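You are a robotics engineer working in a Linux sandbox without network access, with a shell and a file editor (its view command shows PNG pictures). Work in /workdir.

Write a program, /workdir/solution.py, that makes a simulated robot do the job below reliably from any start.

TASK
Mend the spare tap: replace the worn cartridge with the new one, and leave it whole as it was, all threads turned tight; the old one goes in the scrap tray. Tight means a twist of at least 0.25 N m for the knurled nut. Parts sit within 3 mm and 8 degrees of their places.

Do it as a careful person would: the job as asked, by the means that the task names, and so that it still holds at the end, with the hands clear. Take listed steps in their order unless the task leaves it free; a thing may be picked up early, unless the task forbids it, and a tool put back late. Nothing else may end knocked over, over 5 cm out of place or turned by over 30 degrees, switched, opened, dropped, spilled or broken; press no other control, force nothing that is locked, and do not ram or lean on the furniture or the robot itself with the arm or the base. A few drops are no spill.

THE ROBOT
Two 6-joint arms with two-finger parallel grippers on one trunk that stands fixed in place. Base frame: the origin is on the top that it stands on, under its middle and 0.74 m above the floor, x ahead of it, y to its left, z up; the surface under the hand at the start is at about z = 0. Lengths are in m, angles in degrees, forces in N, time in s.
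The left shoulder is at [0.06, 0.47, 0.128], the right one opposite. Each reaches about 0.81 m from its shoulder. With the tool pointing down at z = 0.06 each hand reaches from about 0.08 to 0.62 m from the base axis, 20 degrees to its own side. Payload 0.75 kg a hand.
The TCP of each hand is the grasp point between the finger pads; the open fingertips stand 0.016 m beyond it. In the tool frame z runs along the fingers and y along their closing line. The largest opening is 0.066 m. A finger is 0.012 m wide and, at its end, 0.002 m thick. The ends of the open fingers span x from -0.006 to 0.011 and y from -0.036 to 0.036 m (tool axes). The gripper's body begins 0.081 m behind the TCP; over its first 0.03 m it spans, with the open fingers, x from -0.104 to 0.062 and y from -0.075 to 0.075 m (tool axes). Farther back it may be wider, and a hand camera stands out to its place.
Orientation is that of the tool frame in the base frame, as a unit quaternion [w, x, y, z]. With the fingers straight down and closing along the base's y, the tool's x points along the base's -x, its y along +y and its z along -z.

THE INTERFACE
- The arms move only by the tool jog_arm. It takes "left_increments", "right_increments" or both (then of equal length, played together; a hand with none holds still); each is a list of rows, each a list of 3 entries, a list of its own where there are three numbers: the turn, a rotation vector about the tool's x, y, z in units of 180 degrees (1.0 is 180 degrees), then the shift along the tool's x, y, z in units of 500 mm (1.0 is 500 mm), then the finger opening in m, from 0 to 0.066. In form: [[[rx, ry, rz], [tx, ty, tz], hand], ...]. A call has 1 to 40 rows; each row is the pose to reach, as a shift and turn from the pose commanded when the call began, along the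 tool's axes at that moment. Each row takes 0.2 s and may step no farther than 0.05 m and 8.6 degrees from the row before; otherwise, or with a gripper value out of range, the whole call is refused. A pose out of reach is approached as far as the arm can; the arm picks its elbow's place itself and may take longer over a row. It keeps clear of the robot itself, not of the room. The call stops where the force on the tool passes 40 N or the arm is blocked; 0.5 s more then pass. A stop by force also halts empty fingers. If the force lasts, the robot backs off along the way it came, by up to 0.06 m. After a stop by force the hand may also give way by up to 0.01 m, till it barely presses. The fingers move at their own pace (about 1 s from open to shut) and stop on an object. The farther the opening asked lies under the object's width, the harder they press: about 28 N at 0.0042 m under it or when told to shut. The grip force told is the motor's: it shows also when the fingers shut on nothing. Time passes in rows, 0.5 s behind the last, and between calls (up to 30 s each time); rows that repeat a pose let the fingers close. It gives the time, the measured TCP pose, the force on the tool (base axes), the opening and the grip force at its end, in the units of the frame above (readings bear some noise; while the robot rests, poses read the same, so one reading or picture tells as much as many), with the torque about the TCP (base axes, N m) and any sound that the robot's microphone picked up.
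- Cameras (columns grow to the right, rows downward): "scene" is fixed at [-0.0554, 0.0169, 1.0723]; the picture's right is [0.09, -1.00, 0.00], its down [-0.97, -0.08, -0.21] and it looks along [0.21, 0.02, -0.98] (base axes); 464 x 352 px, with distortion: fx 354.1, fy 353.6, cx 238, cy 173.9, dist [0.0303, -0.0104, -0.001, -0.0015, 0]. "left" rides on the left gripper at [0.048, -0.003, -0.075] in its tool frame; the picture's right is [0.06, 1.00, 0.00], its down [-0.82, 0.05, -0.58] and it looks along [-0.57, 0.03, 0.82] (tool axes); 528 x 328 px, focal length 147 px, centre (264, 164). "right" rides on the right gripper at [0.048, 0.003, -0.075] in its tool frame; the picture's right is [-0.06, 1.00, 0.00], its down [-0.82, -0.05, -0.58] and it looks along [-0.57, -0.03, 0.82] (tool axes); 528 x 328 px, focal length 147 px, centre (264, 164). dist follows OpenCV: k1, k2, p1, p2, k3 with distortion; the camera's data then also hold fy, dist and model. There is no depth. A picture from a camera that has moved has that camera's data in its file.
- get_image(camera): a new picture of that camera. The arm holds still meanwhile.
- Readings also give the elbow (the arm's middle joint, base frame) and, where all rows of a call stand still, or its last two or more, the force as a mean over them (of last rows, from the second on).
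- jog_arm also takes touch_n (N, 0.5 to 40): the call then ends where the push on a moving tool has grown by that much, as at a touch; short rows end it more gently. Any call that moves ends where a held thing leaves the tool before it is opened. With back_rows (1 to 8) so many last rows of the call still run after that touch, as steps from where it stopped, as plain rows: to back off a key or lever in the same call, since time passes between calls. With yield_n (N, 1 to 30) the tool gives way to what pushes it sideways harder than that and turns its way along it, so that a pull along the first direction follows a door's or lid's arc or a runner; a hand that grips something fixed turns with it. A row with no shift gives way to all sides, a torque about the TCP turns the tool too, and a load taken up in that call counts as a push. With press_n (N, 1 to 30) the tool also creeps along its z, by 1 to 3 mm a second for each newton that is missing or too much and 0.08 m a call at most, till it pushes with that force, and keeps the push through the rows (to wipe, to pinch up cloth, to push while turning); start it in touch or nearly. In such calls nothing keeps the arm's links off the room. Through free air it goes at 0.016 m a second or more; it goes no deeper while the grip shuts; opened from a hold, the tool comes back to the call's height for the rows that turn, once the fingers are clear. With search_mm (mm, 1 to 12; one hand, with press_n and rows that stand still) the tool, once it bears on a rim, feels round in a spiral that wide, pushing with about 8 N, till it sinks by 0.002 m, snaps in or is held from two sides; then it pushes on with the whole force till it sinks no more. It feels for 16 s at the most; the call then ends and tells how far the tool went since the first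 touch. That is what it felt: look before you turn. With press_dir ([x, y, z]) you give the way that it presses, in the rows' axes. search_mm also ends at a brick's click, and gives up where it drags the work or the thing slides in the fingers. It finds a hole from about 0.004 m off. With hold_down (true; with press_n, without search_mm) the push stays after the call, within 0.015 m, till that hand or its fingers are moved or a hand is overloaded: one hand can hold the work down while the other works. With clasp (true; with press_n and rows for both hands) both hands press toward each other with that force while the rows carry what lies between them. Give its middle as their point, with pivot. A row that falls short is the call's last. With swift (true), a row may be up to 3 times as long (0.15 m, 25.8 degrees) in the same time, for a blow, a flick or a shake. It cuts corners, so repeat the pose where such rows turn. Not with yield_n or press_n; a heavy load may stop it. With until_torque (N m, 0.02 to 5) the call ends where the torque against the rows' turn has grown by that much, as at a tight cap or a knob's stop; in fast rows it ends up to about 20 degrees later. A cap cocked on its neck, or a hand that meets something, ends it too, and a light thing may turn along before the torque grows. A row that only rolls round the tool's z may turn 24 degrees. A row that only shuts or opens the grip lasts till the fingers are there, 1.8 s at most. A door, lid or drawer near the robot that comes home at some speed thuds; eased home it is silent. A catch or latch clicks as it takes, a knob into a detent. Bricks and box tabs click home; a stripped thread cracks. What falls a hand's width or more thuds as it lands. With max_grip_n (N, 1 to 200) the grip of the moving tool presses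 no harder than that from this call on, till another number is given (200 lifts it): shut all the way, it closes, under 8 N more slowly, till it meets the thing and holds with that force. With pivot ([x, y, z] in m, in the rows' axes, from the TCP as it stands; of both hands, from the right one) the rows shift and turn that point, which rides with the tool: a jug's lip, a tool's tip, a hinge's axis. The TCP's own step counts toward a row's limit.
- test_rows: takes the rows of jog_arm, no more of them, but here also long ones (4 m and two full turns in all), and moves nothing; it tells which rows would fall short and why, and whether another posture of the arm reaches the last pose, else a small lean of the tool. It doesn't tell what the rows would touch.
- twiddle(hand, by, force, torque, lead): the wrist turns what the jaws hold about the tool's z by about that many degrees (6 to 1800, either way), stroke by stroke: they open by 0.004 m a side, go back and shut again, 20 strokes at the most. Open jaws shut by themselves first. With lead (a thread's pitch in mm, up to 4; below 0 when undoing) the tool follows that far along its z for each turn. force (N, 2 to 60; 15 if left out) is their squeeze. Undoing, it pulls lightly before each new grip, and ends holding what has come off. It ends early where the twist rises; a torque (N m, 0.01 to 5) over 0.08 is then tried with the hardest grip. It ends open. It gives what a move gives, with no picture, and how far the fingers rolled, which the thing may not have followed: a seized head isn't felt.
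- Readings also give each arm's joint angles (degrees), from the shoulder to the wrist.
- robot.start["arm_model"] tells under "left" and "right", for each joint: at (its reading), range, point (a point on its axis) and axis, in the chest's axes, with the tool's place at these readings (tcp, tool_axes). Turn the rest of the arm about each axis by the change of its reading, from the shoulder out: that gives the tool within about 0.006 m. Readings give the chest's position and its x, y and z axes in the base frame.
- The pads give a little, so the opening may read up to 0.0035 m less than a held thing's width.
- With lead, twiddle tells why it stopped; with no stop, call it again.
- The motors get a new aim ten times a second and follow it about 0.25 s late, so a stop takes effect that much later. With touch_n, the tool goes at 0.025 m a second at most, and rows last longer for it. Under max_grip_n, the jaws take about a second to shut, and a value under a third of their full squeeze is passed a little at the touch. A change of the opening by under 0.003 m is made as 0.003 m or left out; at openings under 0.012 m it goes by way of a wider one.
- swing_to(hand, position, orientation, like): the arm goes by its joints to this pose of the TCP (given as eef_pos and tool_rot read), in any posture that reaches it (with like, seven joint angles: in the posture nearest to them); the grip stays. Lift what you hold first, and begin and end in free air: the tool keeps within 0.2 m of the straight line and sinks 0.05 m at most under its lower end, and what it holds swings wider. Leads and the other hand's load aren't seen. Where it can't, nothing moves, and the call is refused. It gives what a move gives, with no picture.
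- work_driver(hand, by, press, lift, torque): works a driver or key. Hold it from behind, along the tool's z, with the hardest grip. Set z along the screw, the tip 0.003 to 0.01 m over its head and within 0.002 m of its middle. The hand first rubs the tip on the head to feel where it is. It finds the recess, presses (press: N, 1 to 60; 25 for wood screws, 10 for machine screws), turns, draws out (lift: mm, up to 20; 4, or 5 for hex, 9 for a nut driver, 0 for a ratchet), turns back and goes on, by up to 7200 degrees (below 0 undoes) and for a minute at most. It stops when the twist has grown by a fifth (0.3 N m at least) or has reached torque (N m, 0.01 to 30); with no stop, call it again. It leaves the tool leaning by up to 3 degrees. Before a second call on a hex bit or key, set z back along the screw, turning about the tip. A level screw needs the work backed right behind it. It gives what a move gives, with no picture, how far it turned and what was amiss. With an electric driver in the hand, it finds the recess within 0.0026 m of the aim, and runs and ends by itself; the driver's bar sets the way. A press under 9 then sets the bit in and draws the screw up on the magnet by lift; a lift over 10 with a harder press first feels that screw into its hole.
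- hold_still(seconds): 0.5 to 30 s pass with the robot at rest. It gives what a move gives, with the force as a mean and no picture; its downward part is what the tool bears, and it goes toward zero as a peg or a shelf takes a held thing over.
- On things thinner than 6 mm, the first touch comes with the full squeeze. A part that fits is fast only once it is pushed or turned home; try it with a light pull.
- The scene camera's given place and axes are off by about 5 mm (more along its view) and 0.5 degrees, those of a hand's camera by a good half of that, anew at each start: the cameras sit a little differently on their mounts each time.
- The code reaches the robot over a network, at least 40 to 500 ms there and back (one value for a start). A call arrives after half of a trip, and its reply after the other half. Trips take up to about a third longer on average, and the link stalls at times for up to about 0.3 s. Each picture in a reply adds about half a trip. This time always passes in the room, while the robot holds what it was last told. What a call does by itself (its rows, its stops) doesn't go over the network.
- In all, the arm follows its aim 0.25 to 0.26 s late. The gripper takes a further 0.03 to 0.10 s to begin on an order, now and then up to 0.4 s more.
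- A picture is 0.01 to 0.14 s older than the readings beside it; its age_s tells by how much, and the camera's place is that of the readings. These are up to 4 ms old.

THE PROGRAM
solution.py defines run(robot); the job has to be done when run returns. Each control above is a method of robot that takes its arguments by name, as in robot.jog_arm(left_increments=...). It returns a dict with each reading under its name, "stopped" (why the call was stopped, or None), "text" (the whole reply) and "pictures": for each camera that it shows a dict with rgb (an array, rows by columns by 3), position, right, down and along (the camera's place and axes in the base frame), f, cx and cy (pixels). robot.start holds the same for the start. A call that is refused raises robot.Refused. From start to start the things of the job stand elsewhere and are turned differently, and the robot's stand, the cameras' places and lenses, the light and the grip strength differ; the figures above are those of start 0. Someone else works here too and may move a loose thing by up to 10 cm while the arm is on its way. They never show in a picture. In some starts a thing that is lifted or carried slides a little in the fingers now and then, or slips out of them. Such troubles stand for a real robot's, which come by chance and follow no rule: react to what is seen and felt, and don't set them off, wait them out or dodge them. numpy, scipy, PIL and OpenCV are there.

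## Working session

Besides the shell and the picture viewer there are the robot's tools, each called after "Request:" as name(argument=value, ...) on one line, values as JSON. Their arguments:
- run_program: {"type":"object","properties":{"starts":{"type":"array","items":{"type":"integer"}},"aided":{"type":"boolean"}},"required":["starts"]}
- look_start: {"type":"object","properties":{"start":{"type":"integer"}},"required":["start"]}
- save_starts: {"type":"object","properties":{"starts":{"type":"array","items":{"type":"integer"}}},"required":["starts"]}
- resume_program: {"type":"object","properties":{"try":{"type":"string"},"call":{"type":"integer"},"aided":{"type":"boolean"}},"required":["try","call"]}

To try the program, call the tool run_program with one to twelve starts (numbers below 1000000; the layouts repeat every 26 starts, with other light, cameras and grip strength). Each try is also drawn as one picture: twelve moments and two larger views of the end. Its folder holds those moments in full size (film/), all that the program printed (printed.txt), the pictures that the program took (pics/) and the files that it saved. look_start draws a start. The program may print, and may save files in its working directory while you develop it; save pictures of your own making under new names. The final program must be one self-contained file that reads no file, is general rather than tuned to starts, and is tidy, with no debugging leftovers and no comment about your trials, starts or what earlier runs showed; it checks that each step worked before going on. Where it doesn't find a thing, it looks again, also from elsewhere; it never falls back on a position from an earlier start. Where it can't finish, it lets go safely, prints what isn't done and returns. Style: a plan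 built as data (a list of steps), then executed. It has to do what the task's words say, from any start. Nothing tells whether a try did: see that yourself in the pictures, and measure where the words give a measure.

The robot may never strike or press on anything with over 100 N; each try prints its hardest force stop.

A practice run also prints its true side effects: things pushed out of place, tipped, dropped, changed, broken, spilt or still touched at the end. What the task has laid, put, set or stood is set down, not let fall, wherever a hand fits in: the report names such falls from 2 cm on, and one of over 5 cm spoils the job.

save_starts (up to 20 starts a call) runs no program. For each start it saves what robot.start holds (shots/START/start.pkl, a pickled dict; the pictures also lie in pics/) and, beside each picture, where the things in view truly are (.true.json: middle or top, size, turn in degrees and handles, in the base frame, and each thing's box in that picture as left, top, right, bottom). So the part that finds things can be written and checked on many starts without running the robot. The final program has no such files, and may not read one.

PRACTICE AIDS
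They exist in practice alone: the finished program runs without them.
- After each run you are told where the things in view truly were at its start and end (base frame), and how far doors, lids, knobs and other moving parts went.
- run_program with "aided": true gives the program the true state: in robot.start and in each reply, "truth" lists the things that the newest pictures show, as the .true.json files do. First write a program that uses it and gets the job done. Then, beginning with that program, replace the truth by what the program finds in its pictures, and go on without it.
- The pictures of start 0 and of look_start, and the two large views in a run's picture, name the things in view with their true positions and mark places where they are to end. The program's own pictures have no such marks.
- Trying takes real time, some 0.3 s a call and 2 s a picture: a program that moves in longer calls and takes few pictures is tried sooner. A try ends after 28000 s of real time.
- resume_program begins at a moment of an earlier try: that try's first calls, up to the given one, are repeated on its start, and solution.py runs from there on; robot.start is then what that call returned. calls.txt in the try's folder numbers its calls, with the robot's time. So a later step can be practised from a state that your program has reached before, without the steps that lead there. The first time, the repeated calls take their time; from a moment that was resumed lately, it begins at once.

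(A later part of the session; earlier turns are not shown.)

View /workdir/runs/043_start168/film.png

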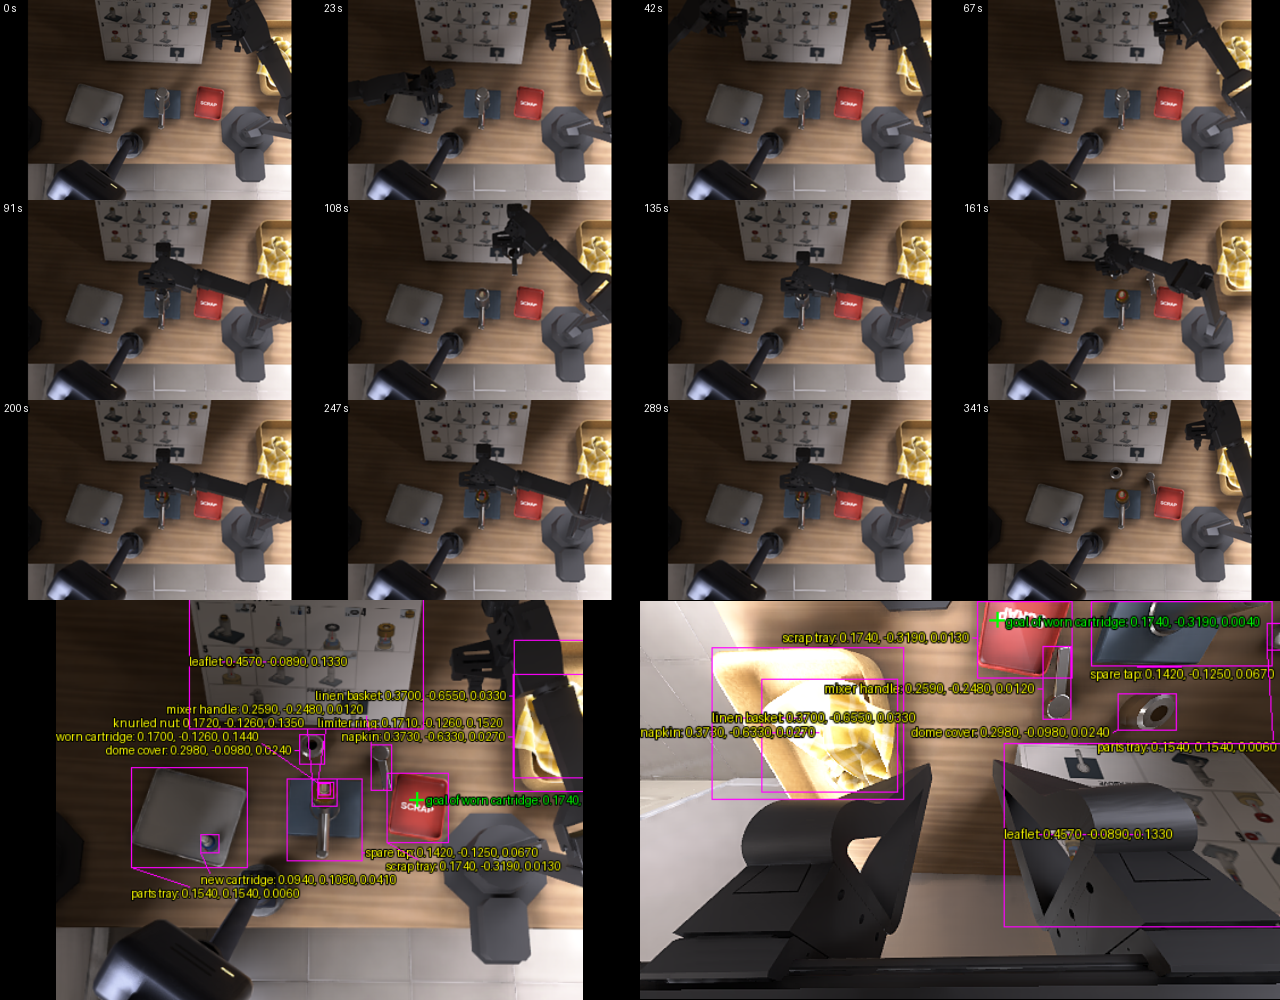

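```bash
cd /workdir && cat build.sh; cat dev/hook.py; ls dev; cat dev/main.py 2>/dev/null | head -60
```

```text
#!/bin/bash
# build.sh [state file] [until] [extra file] [first step for a v file]
cd /workdir
cat src/*.py dev/hook.py > solution.py
if [ -n "$1" ] && [ "$1" != - ]; then python3 -c "
import sys,zlib,base64,pickle
d=pickle.load(open('$1','rb'))
if isinstance(d,dict): d=(int('$1'.split('/v')[-1][:-4]),${4:-99},d['state'])
import os
b=os.path.dirname('$1')+'/before.pkl'
if os.path.exists(b): d[2]['refs']=pickle.load(open(b,'rb'))
print('RESUME = %r' % base64.b64encode(zlib.compress(pickle.dumps(d))).decode()); print('call', d[0], file=sys.stderr)" >> solution.py; fi
[ -n "$2" ] && echo "UNTIL = $2" >> solution.py
[ -n "$3" ] && [ "$3" != - ] && cat $3 >> solution.py
python3 -m py_compile solution.py


import pickle, time, base64, zlib, traceback, random
np.set_printoptions(precision=1, suppress=True, linewidth=220, floatmode='fixed')
LOGF = open('log.txt', 'w')
_print = print
def log(*a): _print(*a, file=LOGF, flush=True)
def print(*a): log('!!', *a); _print('#%d' % JOB[0].left.robot.n, *a)
CALLS = []
class Spy:
    def __init__(s, robot, n=0): s.r = robot; s.n = n; s.start = robot.start; s.Refused = robot.Refused; s.pic = None; s.truth = None; s.clock = 0
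    def __getattr__(s, name):
        def call(**kw):
            if s.n > 1450: raise RuntimeError('call cap')
            s.n += 1; r = getattr(s.r, name)(**kw); s.kw = {k: v for k, v in kw.items() if 'increments' not in k}
            if name == 'get_image': s.pic = r['pictures'][kw['camera']]; s.truth = r.get('truth')
            if name in ('jog_arm', 'hold_still'): CALLS.append((s.n, {k: v[-1] if 'increments' in k else v for k, v in kw.items()}, {k: v for k, v in r.items() if k not in ('pictures', 'truth')}))
            if name == 'test_rows': log('  #%d test' % s.n, r['text'][:200])
            s.clock = r.get('clock', s.clock)
            return r
        return call
def brief(a, tag=''):
    L = a.reply; h = a.side; P = a.pose
    extra = [l for l in L['text'].split('\n') if not l.startswith(('left_', 'right_', 'chest', 'clock', 'right joints', 'left joints', 'stops so far'))]
    log('  #%d %.0fs %s%s' % (a.robot.n, L['clock'], h[0], tag), P[:3, 3] * 1000, 'yaw %.1f' % yaw_of(P @ inverse(pointing_down())), 'lean', lean_of(P @ turn([180, 0, 0]))[:2], 'F', L[h + '_force'], 'Tz', L[h + '_ft_torque'][2], 'w %.1f' % (L[h + '_width'] * 1000), 'g', L[h + '_grip_force'], a.robot.kw or '', extra or '')
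_note = Arm.note
def note(a, r):
    _note(a, r)
    if hasattr(a, 'mount'): brief(a)
Arm.note = note
_look = Arm.look
JOB = [None]
NAMED = dict(PARTS, loose=LOOSE_NUT)
def pname(p): return 'loose' if p is LOOSE_NUT else p.name
def state(job):
    d = {k: v for k, v in job.__dict__.items() if k not in ('refusal', 'left', 'right', 'main', 'bare', 'mounted', 'eye', 'before')}
    d['main'] = job.main.side; d['eye'] = job.eye and job.eye.side; d['mounted'] = [pname(p) for p in job.mounted]; d['bare'] = np.packbits(job.bare)
    for h in ('left', 'right'): d[h] = {k: (pname(v) if k == 'part' and v else v) for k, v in getattr(job, h).__dict__.items() if k not in ('robot', 'reply')}
    return d
def unpack(b):
    b=np.unpackbits(b)
    if len(b)>90000: return b[:TABLE[...,0].size].reshape(TABLE.shape[:2]).astype(bool)
    out=np.zeros(TABLE.shape[:2],bool); out[:194,20:420]=b[:194*400].reshape(194,400); return out
def restore(robot, d):
    job = Job.__new__(Job); job.__dict__.update(d); job.refusal = robot.Refused
    for h in ('left', 'right'):
        a = Arm.__new__(Arm); a.level = None; a.__dict__.update(d[h]); a.robot = robot; a.part = NAMED.get(a.part); setattr(job, h, a)
    job.main = getattr(job, d['main']); job.eye = d['eye'] and getattr(job, d['eye']); job.mounted = [NAMED[n] for n in d['mounted']]
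    job.bare = unpack(d['bare'])
    job.before = {}
    for o, (pic, camera, hidden) in d.get('refs', {}).items():
        v = View(pic); v.camera = camera; v.hidden = hidden; job.before[o] = v
    if 'refs' in d: pickle.dump(job.__dict__.pop('refs'), open('before.pkl', 'wb'))
    return job
LAST = {}
def look(a):
    v = _look(a); s = a.robot; LAST['arm'] = a
    pickle.dump(dict(pic=s.pic, truth=s.truth, side=a.side, pose=a.pose, mount=a.mount, width=a.width, state=state(JOB[0]) if JOB[0] else None), open('v%03d.pkl' % s.n, 'wb'))
    log('  #%d look' % s.n, '; '.join('%s %s y%s t%s' % (t['name'].split()[-1] if 'cartridge' not in t['name'] else t['name'].split()[0], [round(x * 1000) for x in t['centre']], t.get('yaw'), t.get('tilt')) for t in s.truth or [] if 'centre' in t and t['name'].split()[-1] not in ('leaflet', 'napkin', 'basket') and t['name'] != 'parts tray'))
    return v
Arm.look = look
def logged(name):
    f = globals()[name]
    def g(*a, **k):
        r = f(*a, **k); P = r.pose
        log('     %s %.2f' % (name, r.support), P[:3, 3] * 1000, 'yaw %.1f' % yaw_of(P), 'lean', lean_of(P)[:2], *(['top', carried(P, UP * .15) * 1000, 'armlean', turn_of(pose(LAST['arm'].lean))[:2]] if name == 'fit_tap' else []))
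        FITS.append((LAST['arm'].robot.n, name, P, r.support, [x.name for x in a if isinstance(x, Part)])); pickle.dump(FITS, open('fits.pkl', 'wb'))
        return r
    globals()[name] = g
FITS = []
for _n in [n for n in globals() if n.startswith(('fit_', 'rib_')) and n != 'fit_part']: logged(_n)
_likely = likely_poses
def likely_poses(view, spots, part, reach):
    t0 = time.process_time(); r = _likely(view, spots, part, reach)
    log('     likely %s %d spots %.1fs:' % (part.name, len(spots), time.process_time() - t0), '; '.join('%.2f %s t%.0f' % (s, middle_of(part, P) * 1000, tilt_of(P)) for s, P in r[:5]))
    return r
def traced(name):
    f = getattr(Job, name)
    def g(job, *a, **k):
        log('   > %s' % name, *[x.name if isinstance(x, Part) else x.side for x in a if isinstance(x, (Part, Arm))])
        t0 = time.process_time(); r = f(job, *a, **k)
        if name in ('is_seated', 'take_hanging', 'seat', 'tighten', 'choose'): log('   < %s' % name, r)
        if name == 'parking': log('   < parking %.1fs' % (time.process_time() - t0), r and (r[0][:3, 3] * 1000, round(tilt_of(r[0])), round(tilt_of(r[1])), round(yaw_of(r[0]))))
        if name == 'survey':
            log('   < survey', a[0], 'at', job.left.robot.n)
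            if len(a) == 1: REFS[a[0]] = (job.left.robot.pic, r.camera, r.hidden.copy()); pickle.dump(REFS, open('before.pkl', 'wb'))
        if name == 'find_loose': log('   < find_loose', r and '; '.join('%.2f %s t%.0f' % (s, middle_of(a[1], P) * 1000, tilt_of(P)) for s, P in r.fits))
        return r
    setattr(Job, name, g)
for _n in 'see_tap survey take_hanging find_loose take pull release set_down park parking choose pick fetch obtain aim seat is_seated tighten'.split(): traced(_n)
REFS = {}; RESUME = None; UNTIL = 99; EXTRA = None
def run(robot):
    first = 0
    if RESUME:
        n, first, d = pickle.loads(zlib.decompress(base64.b64decode(RESUME))); robot = Spy(robot, n); job = restore(robot, d)
    else:
        robot = Spy(robot); job = Job(robot)
    JOB[0] = job
    try:
        for number, step in list(enumerate(PLAN))[first:UNTIL]:
            log('== step %d at call %d: %s' % (number, robot.n, step.words)); pickle.dump((robot.n, number, state(job)), open('s%02d.pkl' % number, 'wb'))
            if not job.attempt(step):
                print('GAVE UP'); break
        pickle.dump((robot.n, min(UNTIL, len(PLAN)), state(job)), open('s%02d.pkl' % min(UNTIL, len(PLAN)), 'wb'))
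        if EXTRA: EXTRA(job)
        elif UNTIL == 99: job.stand_back()
    except Exception:
        log(traceback.format_exc()); _print(traceback.format_exc()[-(30 if robot.n > 1450 else 600):])
    pickle.dump((CALLS, robot.start.get('arm_model')), open('calls.pkl', 'wb'))
    _print('END', robot.n, 'clock %.0f' % robot.clock)
arm.py
e1.py
e10.py
e11.py
e12.py
e13.py
e2.py
e3.py
e4.py
e5.py
e6.py
e7.py
e8.py
e9.py
fit0.py
hook.py
kin.py
lib0.py
model0.py
s1.py
s2.py
viz.py
x1.py
x_drop.py
x_drop2.py
x_drop3.py
x_low.py
```

View /workdir/runs/043_start167/film.png

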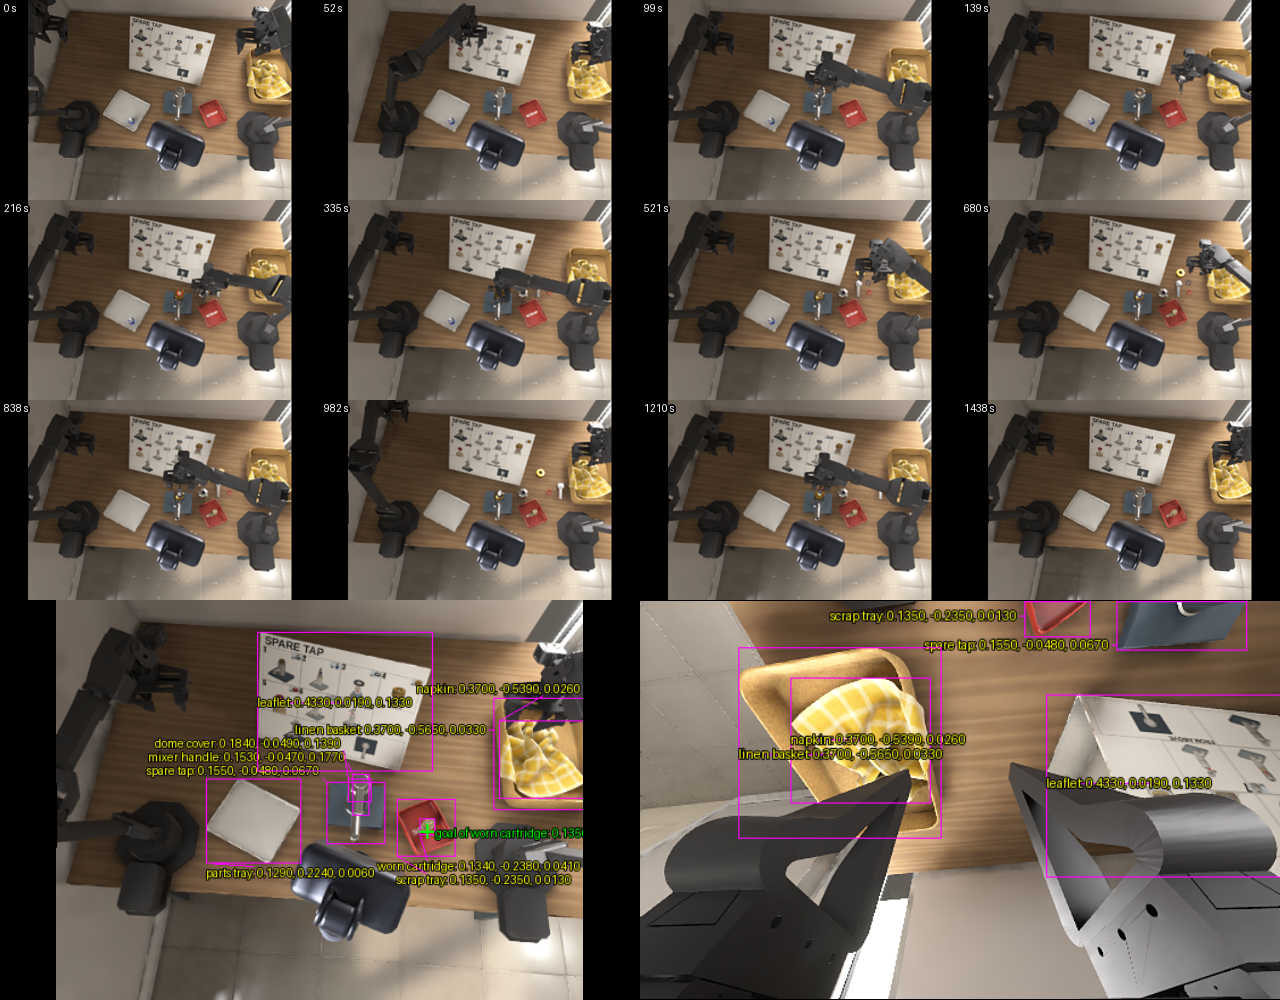

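View /workdir/runs/043_start166/film.png

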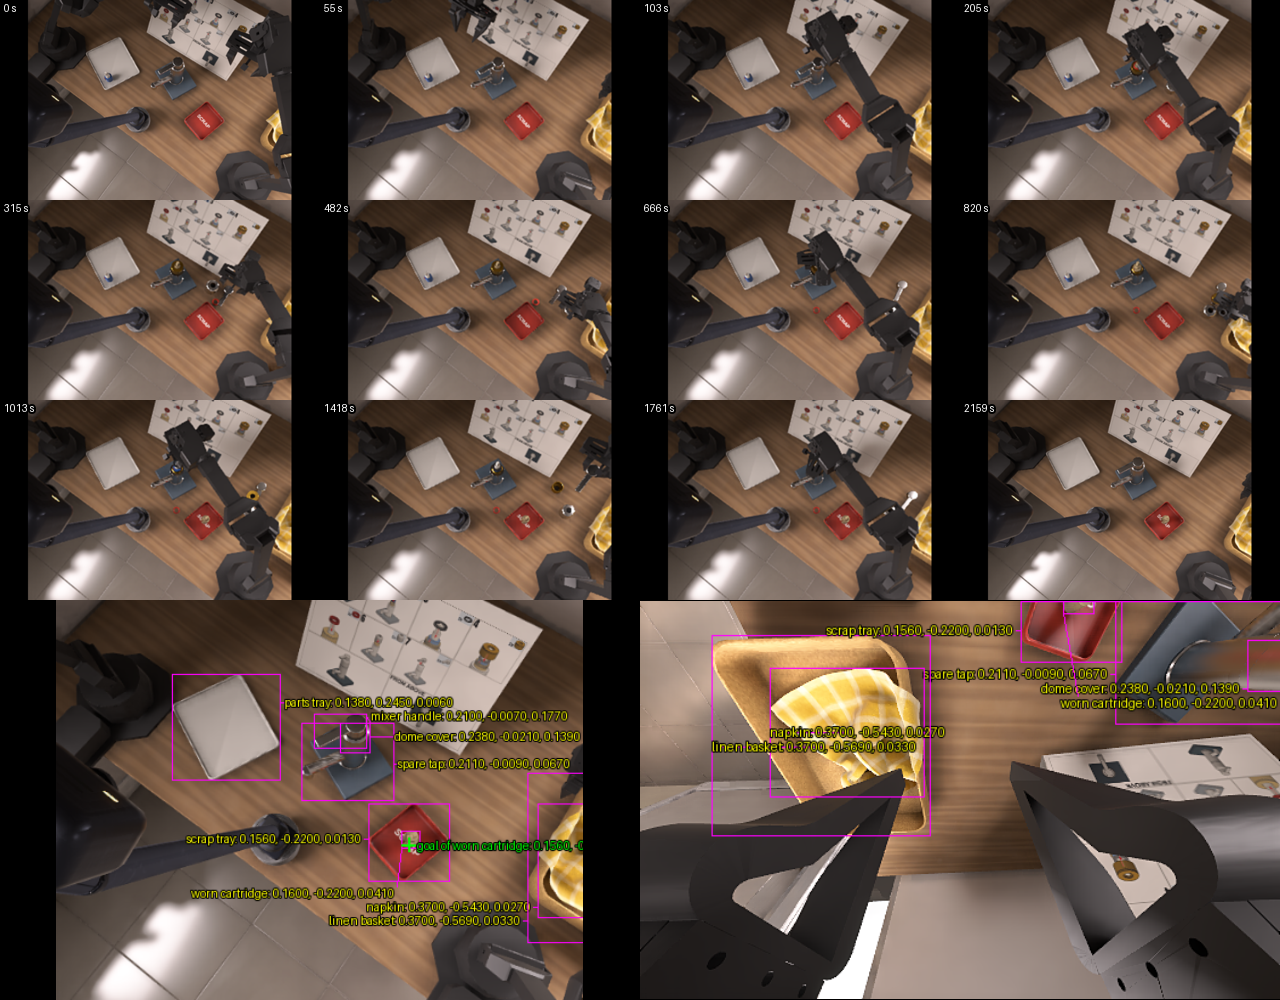

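```bash
cd /workdir && ./build.sh - 7 && grep -n "def wood" -A22 src/c_vision.py
```

```text
215:    def wood(self):
216-        """The cells of the table that show bare."""
217-        planes, shown = self.from_above(0)
218-        coolness, _, _, light = np.moveaxis(self.sample(self.project(np.eye(4), TABLE)[0]), -1, 0)
219-        sunlit = (light > .9) & (coolness < -.04)
220-        return shown & (alike(cv2.GaussianBlur(planes, (0, 0), 1.5)[..., :3]) | sunlit)
221-
222-    def patch(self, tint, size, height, yaws):
223-        """The rectangle on the table that stands out most by its tint: its score and pose."""
224-        planes, shown = self.from_above(height)
225-        colour = np.clip(planes @ tint[:4] + tint[4], 0, 1) * shown
226-        fits = []
227-        for yaw in yaws:
228-            means = []
229-            for kernel in footprint(size, yaw), footprint(np.add(size, .04), yaw) - footprint(size, yaw):
230-                seen = cv2.filter2D(shown.astype(float), -1, kernel, borderType=cv2.BORDER_CONSTANT)
231-                means.append(cv2.filter2D(colour, -1, kernel, borderType=cv2.BORDER_CONSTANT)
232-                             / np.maximum(seen, .9 * kernel.sum()))
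233-            scores = (means[0] - means[1]) * MIDDLE
234-            fits.append(Fit(scores.max(), standing(TABLE[np.unravel_index(np.argmax(scores), scores.shape)], yaw)))
235-        return best(fits)
236-
237-
```

Request:
run_program(starts=[168,167], aided=true)

```text
start 168: the program ran to its end; ended at 340 s after 373 calls; force stops 0; side effects: none; picture: runs/044_start168/film.png
truly, at the start (base frame, m): spare tap middle [0.142, -0.124, 0.067], turned -92.0 degrees; new cartridge middle [0.094, 0.108, 0.041], turned -105.0 degrees; mixer handle middle [0.141, -0.124, 0.177], turned -92.0 degrees; dome cover middle [0.172, -0.126, 0.139], turned -92.0 degrees; scrap tray top [0.174, -0.319, 0.004], turned -100.0 degrees; scrap tray middle [0.174, -0.319, 0.013], turned -100.0 degrees; leaflet middle [0.457, -0.089, 0.133], turned -92.0 degrees; napkin middle [0.373, -0.633, 0.027], its own corners [[0.411, -0.631, 0.006], [0.45, -0.694, 0.025], [0.287, -0.762, 0.007], [0.294, -0.514, 0.044]], 36% lying open; linen basket middle [0.37, -0.655, 0.033], turned -90.0 degrees
truly, at the end (base frame, m): spare tap middle [0.142, -0.125, 0.067], turned -92.0 degrees; new cartridge middle [0.094, 0.108, 0.041], turned -105.0 degrees; limiter ring middle [0.171, -0.126, 0.152], turned -90.0 degrees; mixer handle middle [0.258, -0.244, 0.012], turned -85.0 degrees; knurled nut middle [0.172, -0.126, 0.135], turned -92.0 degrees; dome cover middle [0.298, -0.096, 0.024], turned -86.0 degrees; worn cartridge middle [0.17, -0.126, 0.144], turned -92.0 degrees; scrap tray top [0.174, -0.319, 0.004], turned -100.0 degrees; scrap tray middle [0.174, -0.319, 0.013], turned -100.0 degrees; leaflet middle [0.457, -0.089, 0.133], turned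 -92.0 degrees; parts tray middle [0.154, 0.154, 0.006], turned -105.0 degrees
#183 take off the limiter ring: the fingers met something on their way to the limiter ring
#201 take off the limiter ring: the fingers met something on their way to the limiter ring
#218 take off the limiter ring: the fingers met something on their way to the limiter ring
#235 take off the limiter ring: the fingers met something on their way to the limiter ring
#253 take off the limiter ring: the fingers met something on their way to the limiter ring
#270 take off the limiter ring: the fingers met something on their way to the limiter ring
#286 take off the limiter ring: the fingers met something on their way to the limiter ring
#303 take off the limiter ring: the fingers met something on their way to the limiter ring
#320 take off the limiter ring: the fingers met something on their way to the limiter ring
#338 take off the limiter ring: the fingers met something on their way to the limiter ring
#355 take off the limiter ring: the fingers met something on their way to the limiter ring
#373 take off the limiter ring: the fingers met something on their way to the limiter ring
#373 GAVE UP
END 373 clock 340

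start 167: the program ran to its end; ended at 274 s after 200 calls; force stops 0; side effects: none; picture: runs/044_start167/film.png
truly, at the start (base frame, m): spare tap middle [0.155, -0.048, 0.067], turned -92.0 degrees; new cartridge middle [0.062, 0.189, 0.041], turned -115.0 degrees; mixer handle middle [0.154, -0.048, 0.177], turned -92.0 degrees; dome cover middle [0.184, -0.049, 0.139], turned -92.0 degrees; scrap tray top [0.135, -0.235, 0.004], turned -63.0 degrees; scrap tray middle [0.135, -0.235, 0.013], turned -63.0 degrees; napkin middle [0.373, -0.533, 0.027], its own corners [[0.411, -0.531, 0.006], [0.45, -0.594, 0.025], [0.287, -0.662, 0.007], [0.294, -0.414, 0.044]], 36% lying open; linen basket middle [0.37, -0.555, 0.033], turned -90.0 degrees; leaflet middle [0.433, 0.019, 0.133], turned -101.0 degrees
truly, at the end (base frame, m): spare tap middle [0.155, -0.048, 0.067], turned -92.0 degrees; new cartridge middle [0.062, 0.189, 0.041], turned -115.0 degrees; limiter ring middle [0.371, -0.283, 0.004], turned -93.0 degrees; mixer handle middle [0.278, -0.276, 0.012], turned -94.0 degrees; knurled nut middle [0.184, -0.049, 0.135], turned -92.0 degrees; dome cover middle [0.247, -0.182, 0.024], turned -94.0 degrees; worn cartridge middle [0.183, -0.049, 0.144], turned -92.0 degrees; scrap tray top [0.135, -0.235, 0.004], turned -63.0 degrees; scrap tray middle [0.135, -0.235, 0.013], turned -63.0 degrees; napkin middle [0.373, -0.533, 0.027], its own corners [[0.411, -0.531, 0.006], [0.45, -0.594, 0.025], [0.287, -0.662, 0.007], [0.294, -0.414, 0.044]], 36% lying open; linen basket middle [0.37, -0.555, 0.033], turned -90.0 degrees; leaflet middle [0.433, 0.019, 0.133], turned -101.0 degrees; parts tray middle [0.129, 0.224,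 0.006], turned -115.0 degrees
END 200 clock 274
```

```bash
cd /workdir && grep -n "" runs/044_start168/log.txt | sed -n '/== step 4/,$p' | cut -c1-215 | head -190 | grep -v "^[0-9]*:  #1[0-2][0-9] "
```

```text
136:== step 4 at call 72: take off the mixer handle
137:   > see_tap right
138:  #73 89s r [ 167.9 -131.6  234.2] yaw -4.5 lean [ 1.3 -0.2] F [-1.6, -3.3, -1.2] Tz 0.0 w 65.9 g 0.1  
139:  #74 90s r [ 169.8 -125.1  230.4] yaw -5.0 lean [-0.6  0.4] F [0.1, 1.6, 1.1] Tz 0.02 w 65.9 g 0.1  
140:  #75 look tap [142, -124, 67] y-92.0 t0; new [94, 108, 41] y-105.0 t0; handle [141, -124, 177] y-92.0 t3; cover [172, -126, 139] y-92.0 t0; tray [174, -319, 13] y-100.0 t0
141:     fit_tap 0.77 [ 168.6 -128.3   -6.8] yaw -4.7 lean [ 0.1 -0.1] top [ 168.8 -128.0  143.2] armlean [-2.4 -4.6]
142:   > pull right mixer handle
143:   > take right mixer handle
144:  #76 92s r [ 169.5 -127.4  219.1] yaw -4.9 lean [-0.2  0.2] F [-0.2, 0.6, 1.7] Tz 0.01 w 58.0 g 0.2  
145:  #77 92s r [ 171.9 -127.6  208.5] yaw -4.9 lean [-0.3  0.2] F [0.0, -0.8, 1.3] Tz 0.02 w 58.0 g 0.1  
146:  #78 93s r [ 170.9 -127.3  198.4] yaw -4.3 lean [ 0.2 -0.3] F [-0.7, -0.9, 2.0] Tz 0.01 w 58.0 g 0.0  
147:  #79 94s r [ 171.3 -127.9  191.0] yaw -4.6 lean [ 0.1 -0.2] F [0.3, 1.5, 0.8] Tz 0.02 w 58.0 g 0.0  
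148:  #80 95s r [ 171.5 -127.7  189.0] yaw -4.6 lean [-0.0 -0.2] F [0.0, 0.2, 1.6] Tz 0.01 w 58.0 g 0.1  
149:  #81 96s r [ 171.5 -128.4  185.8] yaw -4.7 lean [ 0.1 -0.2] F [-0.1, -0.5, 1.0] Tz 0.01 w 58.0 g 0.0  
150:  #82 96s r [ 171.5 -128.6  182.0] yaw -4.8 lean [ 0.1 -0.2] F [1.0, 0.5, 2.4] Tz -0.04 w 58.0 g 0.1  
151:  #83 97s r [ 172.0 -127.5  180.3] yaw -4.8 lean [ 0.1 -0.1] F [-0.1, 0.0, 1.1] Tz -0.03 w 58.0 g 0.0  
152:  #84 98s r [ 171.5 -128.4  177.8] yaw -4.8 lean [ 0.2 -0.2] F [0.2, 0.8, 1.1] Tz 0.02 w 58.0 g 0.0  
153:  #85 100s r [ 169.5 -124.5  179.7] yaw -4.4 lean [-0.8 -0.3] F [0.5, 6.6, 6.6] Tz -0.02 w 37.0 g 28.6  
154:  #86 look tap [142, -124, 67] y-92.0 t0; new [94, 108, 41] y-105.0 t0; handle [141, -125, 177] y-92.0 t2; cover [172, -126, 139] y-92.0 t0; tray [174, -319, 13] y-100.0 t0
155:     fit_held 0.46 [ 2.8 -0.5 20.4] yaw -20.1 lean [ -30.9 -177.0]
156:  #87 101s r [ 169.3 -125.3  180.0] yaw -4.5 lean [-0.7 -0.4] F [0.5, 5.2, -3.5] Tz -0.02 w 36.7 g 27.6  
157:  #88 102s r [ 169.2 -125.2  185.7] yaw -4.5 lean [-0.4 -0.6] F [-0.9, 4.9, -4.4] Tz -0.04 w 36.7 g 28.3  
158:  #89 102s r [ 169.1 -125.1  193.1] yaw -4.4 lean [-0.1 -0.7] F [-0.2, 1.7, -1.4] Tz -0.01 w 36.7 g 27.8  
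159:  #90 103s r [ 170.1 -127.7  198.1] yaw -4.7 lean [ 0.7 -0.8] F [-0.3, -0.5, -2.9] Tz 0.01 w 36.7 g 28.4  
160:  #91 104s r [ 171.5 -123.6  233.1] yaw -4.8 lean [-0.1 -0.3] F [0.4, 1.2, -3.2] Tz -0.01 w 36.7 g 28.3  
161:   > park right
162:   > parking right right
163:   < parking 0.0s (array([ 288.0, -234.0,    0.0]), 0, 0, 0)
164:   > set_down right
165:  #92 107s r [ 291.9 -231.1  244.2] yaw 0.4 lean [-1.1 -0.5] F [1.9, 1.8, 0.2] Tz -0.03 w 36.7 g 28.0  
166:  #93 108s r [ 291.7 -234.5   77.7] yaw 0.4 lean [-0.6  0.2] F [0.0, -0.5, 1.5] Tz 0.02 w 36.7 g 28.5  
167:  #94 look tap [142, -124, 67] y-92.0 t0; new [94, 108, 41] y-105.0 t0; handle [260, -241, 77] y-86.0 t2; cover [172, -126, 139] y-92.0 t0; tray [174, -319, 13] y-100.0 t0
168:     fit_held 0.67 [ 1.7 -1.2 21.3] yaw -2.3 lean [  -2.1 -175.6]
169:  #95 109s r [ 292.0 -234.7   65.5] yaw 0.4 lean [-0.3 -0.2] F [0.9, -0.4, 0.9] Tz 0.03 w 36.7 g 28.8  
170:  #96 110s r [ 290.7 -233.6   53.5] yaw 0.4 lean [-0.3 -0.2] F [0.3, 0.2, -0.3] Tz 0.04 w 36.7 g 28.4  
171:  #97 111s r [ 290.9 -233.7   42.7] yaw 0.1 lean [ 0.1 -0.4] F [-0.2, -0.1, 0.0] Tz 0.02 w 36.7 g 27.9  
172:  #98 112s r [ 291.1 -232.6   35.6] yaw 0.5 lean [-0.0 -0.0] F [0.3, -0.4, 1.1] Tz 0.06 w 36.7 g 27.9  
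173:  #99 113s r [ 290.6 -233.3   31.7] yaw 0.4 lean [ 0.3 -0.4] F [-0.2, -0.4, 0.9] Tz 0.0 w 36.7 g 28.1  
179:   > release right
189:== step 5 at call 113: take off the dome cover
190:   > see_tap right
194:     fit_tap 0.83 [ 169.4 -127.7  -10.5] yaw -4.4 lean [0.0 0.2] top [ 168.9 -127.7  139.5] armlean [-2.3 -4.7]
195:   > pull right dome cover
196:   > take right dome cover
210:  #130 141s r [ 170.7 -125.0  134.6] yaw -4.9 lean [-0.5  0.1] F [1.6, 5.8, 1.9] Tz -0.07 w 52.1 g 28.8  ['heard: pop']
211:  #131 look tap [142, -124, 67] y-92.0 t0; new [94, 108, 41] y-105.0 t0; ring [172, -126, 152] y-92.0 t0; handle [258, -244, 12] y-85.0 t0; nut [172, -126, 135] y-92.0 t0; cover [171, -127, 139] y-92.0 t0; worn 
212:     fit_held 0.32 [ 1.4 -0.7 30.1] yaw 87.0 lean [-123.0  131.0]
213:  #132 142s r [ 170.7 -124.6  137.0] yaw -4.9 lean [-0.4 -0.0] F [2.9, 7.9, -3.2] Tz -0.07 w 52.1 g 29.5  
214:  #133 142s r [ 170.6 -126.6  140.3] yaw -4.9 lean [ 0.3 -0.3] F [2.0, 9.0, -6.5] Tz -0.07 w 52.1 g 29.1  
215:  #134 143s r [ 170.5 -125.6  145.9] yaw -5.0 lean [ 0.5 -0.3] F [3.4, 8.3, -6.7] Tz -0.13 w 52.1 g 29.0  
216:  #135 144s r [ 170.6 -125.3  151.0] yaw -5.0 lean [ 0.8 -0.4] F [2.9, 9.2, -7.8] Tz -0.12 w 52.1 g 29.1  
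217:  #136 145s r [ 170.4 -125.7  156.3] yaw -4.9 lean [ 1.1 -0.7] F [2.3, 8.7, -8.3] Tz -0.1 w 52.1 g 29.3  
218:  #137 146s r [ 170.5 -125.4  162.8] yaw -4.7 lean [ 1.0 -0.7] F [2.7, 9.3, -6.6] Tz -0.08 w 52.1 g 29.0  
219:  #138 146s r [ 169.3 -129.2  172.3] yaw -4.4 lean [ 1.4 -0.9] F [0.8, 0.7, -3.2] Tz 0.0 w 52.1 g 29.0  
220:  #139 148s r [ 172.2 -125.7  237.8] yaw -4.8 lean [-0.3  0.1] F [0.0, -0.2, -2.8] Tz -0.03 w 52.1 g 28.4  
221:   > park right
222:   > parking right right
223:   < parking 0.0s (array([300.0, -95.9,   0.1]), 0, 0, 1)
224:   > set_down right
225:  #140 150s r [298.8 -96.3 249.2] yaw 0.3 lean [-1.1  0.8] F [-2.2, -3.5, -3.0] Tz 0.0 w 52.1 g 29.1  
226:  #141 152s r [303.3 -92.3  86.2] yaw 0.1 lean [-0.2  0.2] F [0.1, 0.2, 1.2] Tz -0.01 w 52.1 g 29.0  
227:  #142 look tap [142, -125, 67] y-92.0 t0; new [94, 108, 41] y-105.0 t0; handle [258, -244, 12] y-85.0 t0; cover [301, -94, 90] y-87.0 t2; tray [174, -319, 13] y-100.0 t0
228:     fit_held 0.45 [ 2.0 -1.7 30.2] yaw 102.7 lean [-139.5  112.6]
229:  #143 153s r [301.9 -94.4  73.3] yaw 0.1 lean [-0.3  0.2] F [-0.8, 0.1, 0.9] Tz 0.02 w 52.1 g 28.6  
230:  #144 154s r [301.6 -95.1  61.4] yaw 0.0 lean [-0.3  0.2] F [1.0, 0.8, 0.2] Tz 0.05 w 52.1 g 29.1  
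231:  #145 155s r [300.9 -96.1  49.1] yaw -0.2 lean [0.0 0.2] F [-1.0, -1.9, -0.1] Tz -0.04 w 52.1 g 28.9  
232:  #146 156s r [300.3 -97.1  45.3] yaw -0.4 lean [ 0.4 -0.1] F [-2.6, -2.6, 0.3] Tz -0.01 w 52.1 g 28.3  
233:  #147 157s r [302.8 -93.9  44.9] yaw 0.2 lean [-0.5  0.5] F [0.8, -0.1, 0.8] Tz 0.03 w 52.1 g 28.6  
234:  #148 158s r [301.4 -94.5  41.8] yaw 0.1 lean [-0.4  0.3] F [0.4, 0.7, 2.6] Tz 0.04 w 52.1 g 28.8  
235:  #149 158s r [300.7 -95.5  37.0] yaw 0.1 lean [0.1 0.1] F [-1.3, -1.6, 0.0] Tz 0.02 w 52.1 g 29.4  
236:  #150 159s r [300.8 -95.6  34.8] yaw -0.3 lean [ 0.1 -0.0] F [-0.5, -0.9, 0.7] Tz -0.01 w 52.1 g 29.3  
237:  #151 160s r [302.2 -94.3  32.1] yaw -0.1 lean [-0.4  0.4] F [-0.2, -0.4, 0.6] Tz -0.01 w 52.1 g 29.0  
238:  #152 161s r [301.9 -94.6  30.5] yaw -0.2 lean [-0.4  0.4] F [0.1, 0.5, 0.4] Tz -0.02 w 52.1 g 29.2  
239:  #153 162s r [301.4 -95.5  25.7] yaw 0.0 lean [0.2 0.2] F [-0.6, -1.7, 2.0] Tz -0.03 w 52.1 g 28.3  
240:  #154 162s r [301.4 -95.3  23.6] yaw 0.1 lean [0.2 0.1] F [-0.1, -0.3, 1.5] Tz -0.02 w 52.1 g 29.3  
241:  #155 163s r [301.8 -94.8  20.9] yaw 0.1 lean [0.2 0.2] F [0.7, -0.2, 0.9] Tz 0.01 w 52.1 g 29.2  
242:  #156 164s r [301.7 -94.8  19.5] yaw 0.1 lean [0.1 0.2] F [-0.2, -0.1, 6.2] Tz 0.01 w 52.1 g 28.6  
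243:   > release right
244:  #157 165s r [301.7 -94.7  19.6] yaw 0.0 lean [0.0 0.2] F [0.0, -1.7, 4.9] Tz 0.03 w 52.1 g 28.6  
245:  #158 166s r [301.2 -94.5  19.1] yaw -0.1 lean [-0.1 -0.0] F [-0.4, -0.5, 0.7] Tz 0.06 w 65.9 g 0.1  
246:  #159 167s r [299.6 -96.7  19.1] yaw -0.1 lean [ 0.6 -0.6] F [-1.0, -0.8, -0.2] Tz 0.03 w 65.9 g 0.0  
247:  #160 168s r [299.2 -97.2  21.6] yaw -0.0 lean [ 1.0 -0.9] F [-0.1, 0.2, -1.5] Tz 0.01 w 65.9 g 0.1  
248:  #161 168s r [300.5 -94.8  27.7] yaw -0.1 lean [ 1.1 -1.1] F [-0.6, -0.1, -2.1] Tz 0.01 w 65.9 g 0.1  
249:  #162 169s r [299.9 -95.5  32.0] yaw 0.0 lean [ 1.4 -1.4] F [-0.3, 0.0, -3.1] Tz -0.03 w 65.9 g 0.0  
250:  #163 170s r [300.3 -94.6  38.8] yaw -0.1 lean [ 1.4 -1.4] F [0.8, 0.8, -2.3] Tz -0.04 w 65.9 g 0.0  
251:  #164 171s r [300.7 -94.2  46.0] yaw 0.0 lean [ 1.4 -1.4] F [0.9, 0.5, -2.4] Tz -0.02 w 65.9 g 0.0  
252:  #165 172s r [300.7 -94.4  51.9] yaw 0.0 lean [ 1.4 -1.4] F [0.0, 1.8, -2.9] Tz -0.01 w 65.9 g 0.2  
253:  #166 172s r [300.5 -94.7  59.5] yaw 0.0 lean [ 1.4 -1.5] F [0.0, 0.4, -2.1] Tz -0.05 w 65.9 g 0.2  
254:  #167 174s r [302.4 -95.2  86.9] yaw -0.1 lean [-0.2  0.3] F [1.5, 0.1, -1.8] Tz 0.0 w 65.9 g 0.1  
255:== step 6 at call 167: take off the limiter ring
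256:   > see_tap right
257:  #168 177s r [ 168.5 -126.6  245.9] yaw -4.1 lean [-0.4  0.8] F [2.2, 4.4, 1.7] Tz 0.01 w 65.9 g 0.0  
258:  #169 178s r [ 167.5 -127.9  228.7] yaw -4.7 lean [-0.0  0.4] F [1.9, 3.4, 1.3] Tz 0.02 w 65.9 g 0.1  
259:  #170 look tap [142, -125, 67] y-92.0 t0; new [94, 108, 41] y-105.0 t0; ring [172, -126, 152] y-92.0 t0; handle [258, -244, 12] y-85.0 t0; nut [172, -126, 135] y-92.0 t0; cover [298, -96, 24] y-86.0 t0; worn [1
260:     fit_tap 0.80 [ 168.1 -127.8  -11.3] yaw -4.5 lean [ 0.1 -0.0] top [ 168.2 -127.7  138.7] armlean [-2.2 -4.5]
261:   > pull right limiter ring
262:   > take right limiter ring
263:  #171 179s r [ 169.1 -127.6  219.1] yaw -4.7 lean [-0.5  0.2] F [0.6, 2.2, 1.5] Tz 0.0 w 37.0 g 0.1  
264:  #172 180s r [ 169.2 -128.4  210.6] yaw -4.6 lean [-0.4  0.2] F [-0.4, -0.3, 2.5] Tz 0.04 w 37.0 g 0.1  
265:  #173 181s r [ 170.8 -128.4  199.0] yaw -4.0 lean [-0.4  0.2] F [0.0, 0.1, 1.6] Tz -0.01 w 37.0 g 0.0  
266:  #174 181s r [ 171.0 -127.6  187.5] yaw -4.2 lean [-0.1  0.1] F [-0.3, 0.0, 2.5] Tz 0.01 w 37.0 g 0.1  
267:  #175 182s r [ 171.1 -127.6  175.9] yaw -4.5 lean [-0.1  0.1] F [-0.1, 0.6, 1.8] Tz 0.04 w 37.0 g 0.0  
268:  #176 183s r [ 170.9 -127.8  168.0] yaw -4.7 lean [-0.1 -0.0] F [0.4, 0.4, 1.9] Tz 0.03 w 37.0 g 0.1  
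269:  #177 184s r [ 170.7 -127.9  166.4] yaw -4.7 lean [-0.2  0.1] F [0.0, -1.0, 9.1] Tz 0.02 w 36.5 g 0.1  
270:  #178 185s r [ 170.2 -129.3  167.5] yaw -4.7 lean [ 0.2 -0.2] F [-0.4, -0.7, -1.5] Tz 0.02 w 37.4 g 0.5  
271:  #179 186s r [ 170.2 -128.6  174.2] yaw -4.6 lean [ 0.5 -0.4] F [-0.3, -2.6, -1.7] Tz -0.01 w 37.0 g 0.2  
272:  #180 186s r [ 170.3 -127.9  180.5] yaw -4.5 lean [ 0.6 -0.4] F [-1.1, -2.1, -1.7] Tz 0.0 w 37.0 g 0.0  
273:  #181 187s r [ 170.7 -128.1  186.2] yaw -4.4 lean [ 0.8 -0.5] F [-1.3, -1.6, -2.1] Tz 0.02 w 37.0 g 0.1  
274:  #182 188s r [ 170.8 -127.5  192.7] yaw -4.5 lean [ 0.8 -0.5] F [-0.7, -2.0, -2.0] Tz -0.01 w 37.0 g 0.0  
275:  #183 189s r [ 171.7 -126.0  211.8] yaw -4.7 lean [ 0.7 -0.4] F [0.7, 0.5, -1.7] Tz 0.02 w 37.0 g 0.1  
276:!! take off the limiter ring: the fingers met something on their way to the limiter ring
277:   > see_tap right
278:  #184 190s r [ 169.2 -128.7  240.0] yaw -4.7 lean [-0.3 -0.0] F [0.5, 1.8, -2.2] Tz 0.0 w 37.0 g 0.1  
279:  #185 191s r [ 168.4 -126.8  232.6] yaw -4.7 lean [-0.5  0.1] F [1.4, 4.7, 1.3] Tz 0.03 w 37.0 g 0.2  
280:  #186 look tap [142, -125, 67] y-92.0 t0; new [94, 108, 41] y-105.0 t0; ring [172, -125, 152] y-91.0 t0; handle [258, -244, 12] y-85.0 t0; nut [172, -126, 135] y-92.0 t0; cover [298, -96, 24] y-86.0 t0; worn [1
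281:     fit_tap 0.79 [ 168.4 -127.5   -8.1] yaw -4.3 lean [0.1 0.4] top [ 167.5 -127.2  141.9] armlean [-2.2 -4.5]
282:   > pull right limiter ring
283:   > take right limiter ring
284:  #187 192s r [ 169.0 -127.1  223.2] yaw -4.4 lean [-0.5  0.2] F [1.6, 2.1, 1.4] Tz 0.02 w 37.0 g 0.1  
285:  #188 192s r [ 169.2 -127.8  215.2] yaw -4.2 lean [-0.4  0.3] F [0.2, 1.5, 1.9] Tz 0.0 w 37.0 g 0.0  
286:  #189 193s r [ 168.9 -128.2  204.1] yaw -4.2 lean [-0.4  0.2] F [0.5, 0.9, 1.9] Tz 0.03 w 37.0 g 0.1  
287:  #190 194s r [ 169.3 -127.0  192.3] yaw -4.4 lean [0.0 0.1] F [0.4, -0.9, 0.3] Tz 0.0 w 37.0 g 0.1  
288:  #191 195s r [ 169.2 -127.4  179.9] yaw -4.0 lean [0.1 0.1] F [0.2, -0.3, 2.6] Tz -0.03 w 37.0 g 0.0  
289:  #192 196s r [ 169.3 -126.8  172.7] yaw -4.0 lean [0.1 0.1] F [-1.2, 0.6, 1.6] Tz 0.03 w 37.0 g 0.1  
290:  #193 196s r [ 169.3 -127.0  169.6] yaw -4.2 lean [0.0 0.1] F [-0.5, -0.8, 1.3] Tz 0.03 w 37.0 g 0.0  
291:  #194 197s r [ 169.4 -127.1  166.6] yaw -4.2 lean [0.0 0.1] F [0.0, -0.1, 1.0] Tz 0.05 w 37.0 g 0.2  
292:  #195 198s r [ 169.4 -126.8  166.2] yaw -4.2 lean [-0.3  0.1] F [-0.9, -1.9, 12.7] Tz 0.07 w 36.1 g 0.0  
293:  #196 199s r [ 168.8 -128.7  166.4] yaw -4.5 lean [ 0.3 -0.1] F [-0.6, -2.9, -0.6] Tz 0.01 w 37.0 g 0.1  
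294:  #197 200s r [ 168.9 -127.9  173.1] yaw -4.4 lean [ 0.4 -0.2] F [-1.1, -1.7, -1.3] Tz 0.0 w 37.0 g 0.1  
295:  #198 200s r [ 169.2 -127.4  178.9] yaw -4.4 lean [ 0.5 -0.2] F [-0.3, -1.9, -1.2] Tz 0.03 w 37.0 g 0.1  
296:  #199 201s r [ 169.5 -126.4  185.5] yaw -4.4 lean [ 0.5 -0.3] F [-1.1, -2.7, -1.7] Tz -0.02 w 37.0 g 0.1  
297:  #200 202s r [ 169.4 -126.3  191.4] yaw -4.4 lean [ 0.7 -0.3] F [-0.6, -1.0, -1.7] Tz 0.0 w 37.0 g 0.1  
298:  #201 203s r [ 169.8 -125.2  211.4] yaw -4.3 lean [ 0.6 -0.4] F [0.8, 1.1, -1.1] Tz 0.01 w 37.0 g 0.0  
299:!! take off the limiter ring: the fingers met something on their way to the limiter ring
300:   > see_tap right
301:  #202 204s r [ 167.3 -127.3  239.3] yaw -4.6 lean [ 0.0 -0.1] F [0.4, 1.2, -1.9] Tz 0.03 w 37.0 g 0.1  
302:  #203 205s r [ 167.7 -126.6  232.6] yaw -4.6 lean [-0.5  0.3] F [2.2, 3.6, 1.4] Tz 0.0 w 37.0 g 0.0  
303:  #204 look tap [142, -125, 67] y-92.0 t0; new [94, 108, 41] y-105.0 t0; ring [172, -126, 152] y-90.0 t0; handle [258, -244, 12] y-85.0 t0; nut [172, -126, 135] y-92.0 t0; cover [298, -96, 24] y-86.0 t0; worn [1
304:     fit_tap 0.79 [ 166.9 -127.3   -9.4] yaw -4.3 lean [-0.0 -0.1] top [ 167.2 -127.3  140.6] armlean [-2.0 -4.1]
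305:   > pull right limiter ring
306:   > take right limiter ring
307:  #205 206s r [ 167.9 -126.8  221.9] yaw -4.1 lean [-0.5  0.4] F [0.2, 2.8, 1.2] Tz 0.02 w 37.0 g 0.1  
308:  #206 207s r [ 169.6 -127.8  213.2] yaw -4.1 lean [-0.5  0.2] F [0.1, 1.7, 2.0] Tz -0.01 w 37.0 g 0.1  
309:  #207 208s r [ 169.8 -128.7  204.5] yaw -4.1 lean [-0.5  0.2] F [-0.2, 0.3, 1.3] Tz 0.0 w 37.0 g 0.1  
310:  #208 208s r [ 169.9 -127.5  192.6] yaw -4.6 lean [-0.2  0.1] F [-0.5, -0.7, 1.9] Tz 0.02 w 37.0 g 0.1  
311:  #209 209s r [ 169.9 -128.0  181.2] yaw -4.1 lean [-0.2  0.1] F [0.2, 0.2, 2.4] Tz 0.01 w 37.0 g 0.1  
312:  #210 210s r [ 170.2 -126.9  172.0] yaw -4.1 lean [-0.2  0.1] F [-0.2, 1.0, 1.0] Tz -0.01 w 37.0 g 0.1  
313:  #211 211s r [ 170.1 -127.0  168.4] yaw -4.1 lean [ 0.3 -0.1] F [0.1, -0.4, 1.9] Tz -0.01 w 37.0 g 0.0  
314:  #212 212s r [ 170.0 -126.9  166.3] yaw -4.4 lean [ 0.2 -0.1] F [0.4, -0.1, 9.4] Tz 0.03 w 36.5 g 0.0  
315:  #213 212s r [ 169.5 -129.0  168.0] yaw -4.6 lean [ 0.7 -0.3] F [-0.2, -1.1, -1.1] Tz 0.02 w 37.2 g 0.3  
316:  #214 213s r [ 169.8 -127.8  174.1] yaw -4.6 lean [ 0.7 -0.3] F [-1.9, -2.0, -1.7] Tz -0.01 w 37.0 g 0.1  
317:  #215 214s r [ 170.0 -127.4  179.9] yaw -4.6 lean [ 0.8 -0.4] F [-0.3, -2.1, -1.7] Tz -0.03 w 37.0 g 0.1  
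318:  #216 215s r [ 169.9 -127.3  186.0] yaw -4.7 lean [ 1.0 -0.5] F [-0.6, -1.4, -2.2] Tz 0.04 w 37.0 g 0.1  
319:  #217 216s r [ 170.1 -126.4  192.6] yaw -4.7 lean [ 1.0 -0.5] F [-0.5, -0.8, -2.3] Tz -0.03 w 37.0 g 0.1  
320:  #218 217s r [ 169.9 -125.9  212.7] yaw -4.4 lean [ 1.0 -0.3] F [0.5, 1.7, -2.0] Tz -0.01 w 37.0 g 0.2  
321:!! take off the limiter ring: the fingers met something on their way to the limiter ring
322:   > see_tap right
323:  #219 218s r [ 168.2 -128.4  240.0] yaw -4.3 lean [-0.2  0.1] F [0.6, 0.6, -1.8] Tz -0.02 w 37.0 g 0.2  
324:  #220 218s r [ 167.7 -126.3  234.5] yaw -4.3 lean [-0.6  0.2] F [1.8, 3.3, 1.4] Tz -0.03 w 37.0 g 0.0  
325:  #221 look tap [142, -125, 67] y-92.0 t0; new [94, 108, 41] y-105.0 t0; ring [171, -126, 152] y-91.0 t0; handle [258, -244, 12] y-85.0 t0; nut [172, -126, 135] y-92.0 t0; cover [298, -96, 24] y-86.0 t0; worn [1
```

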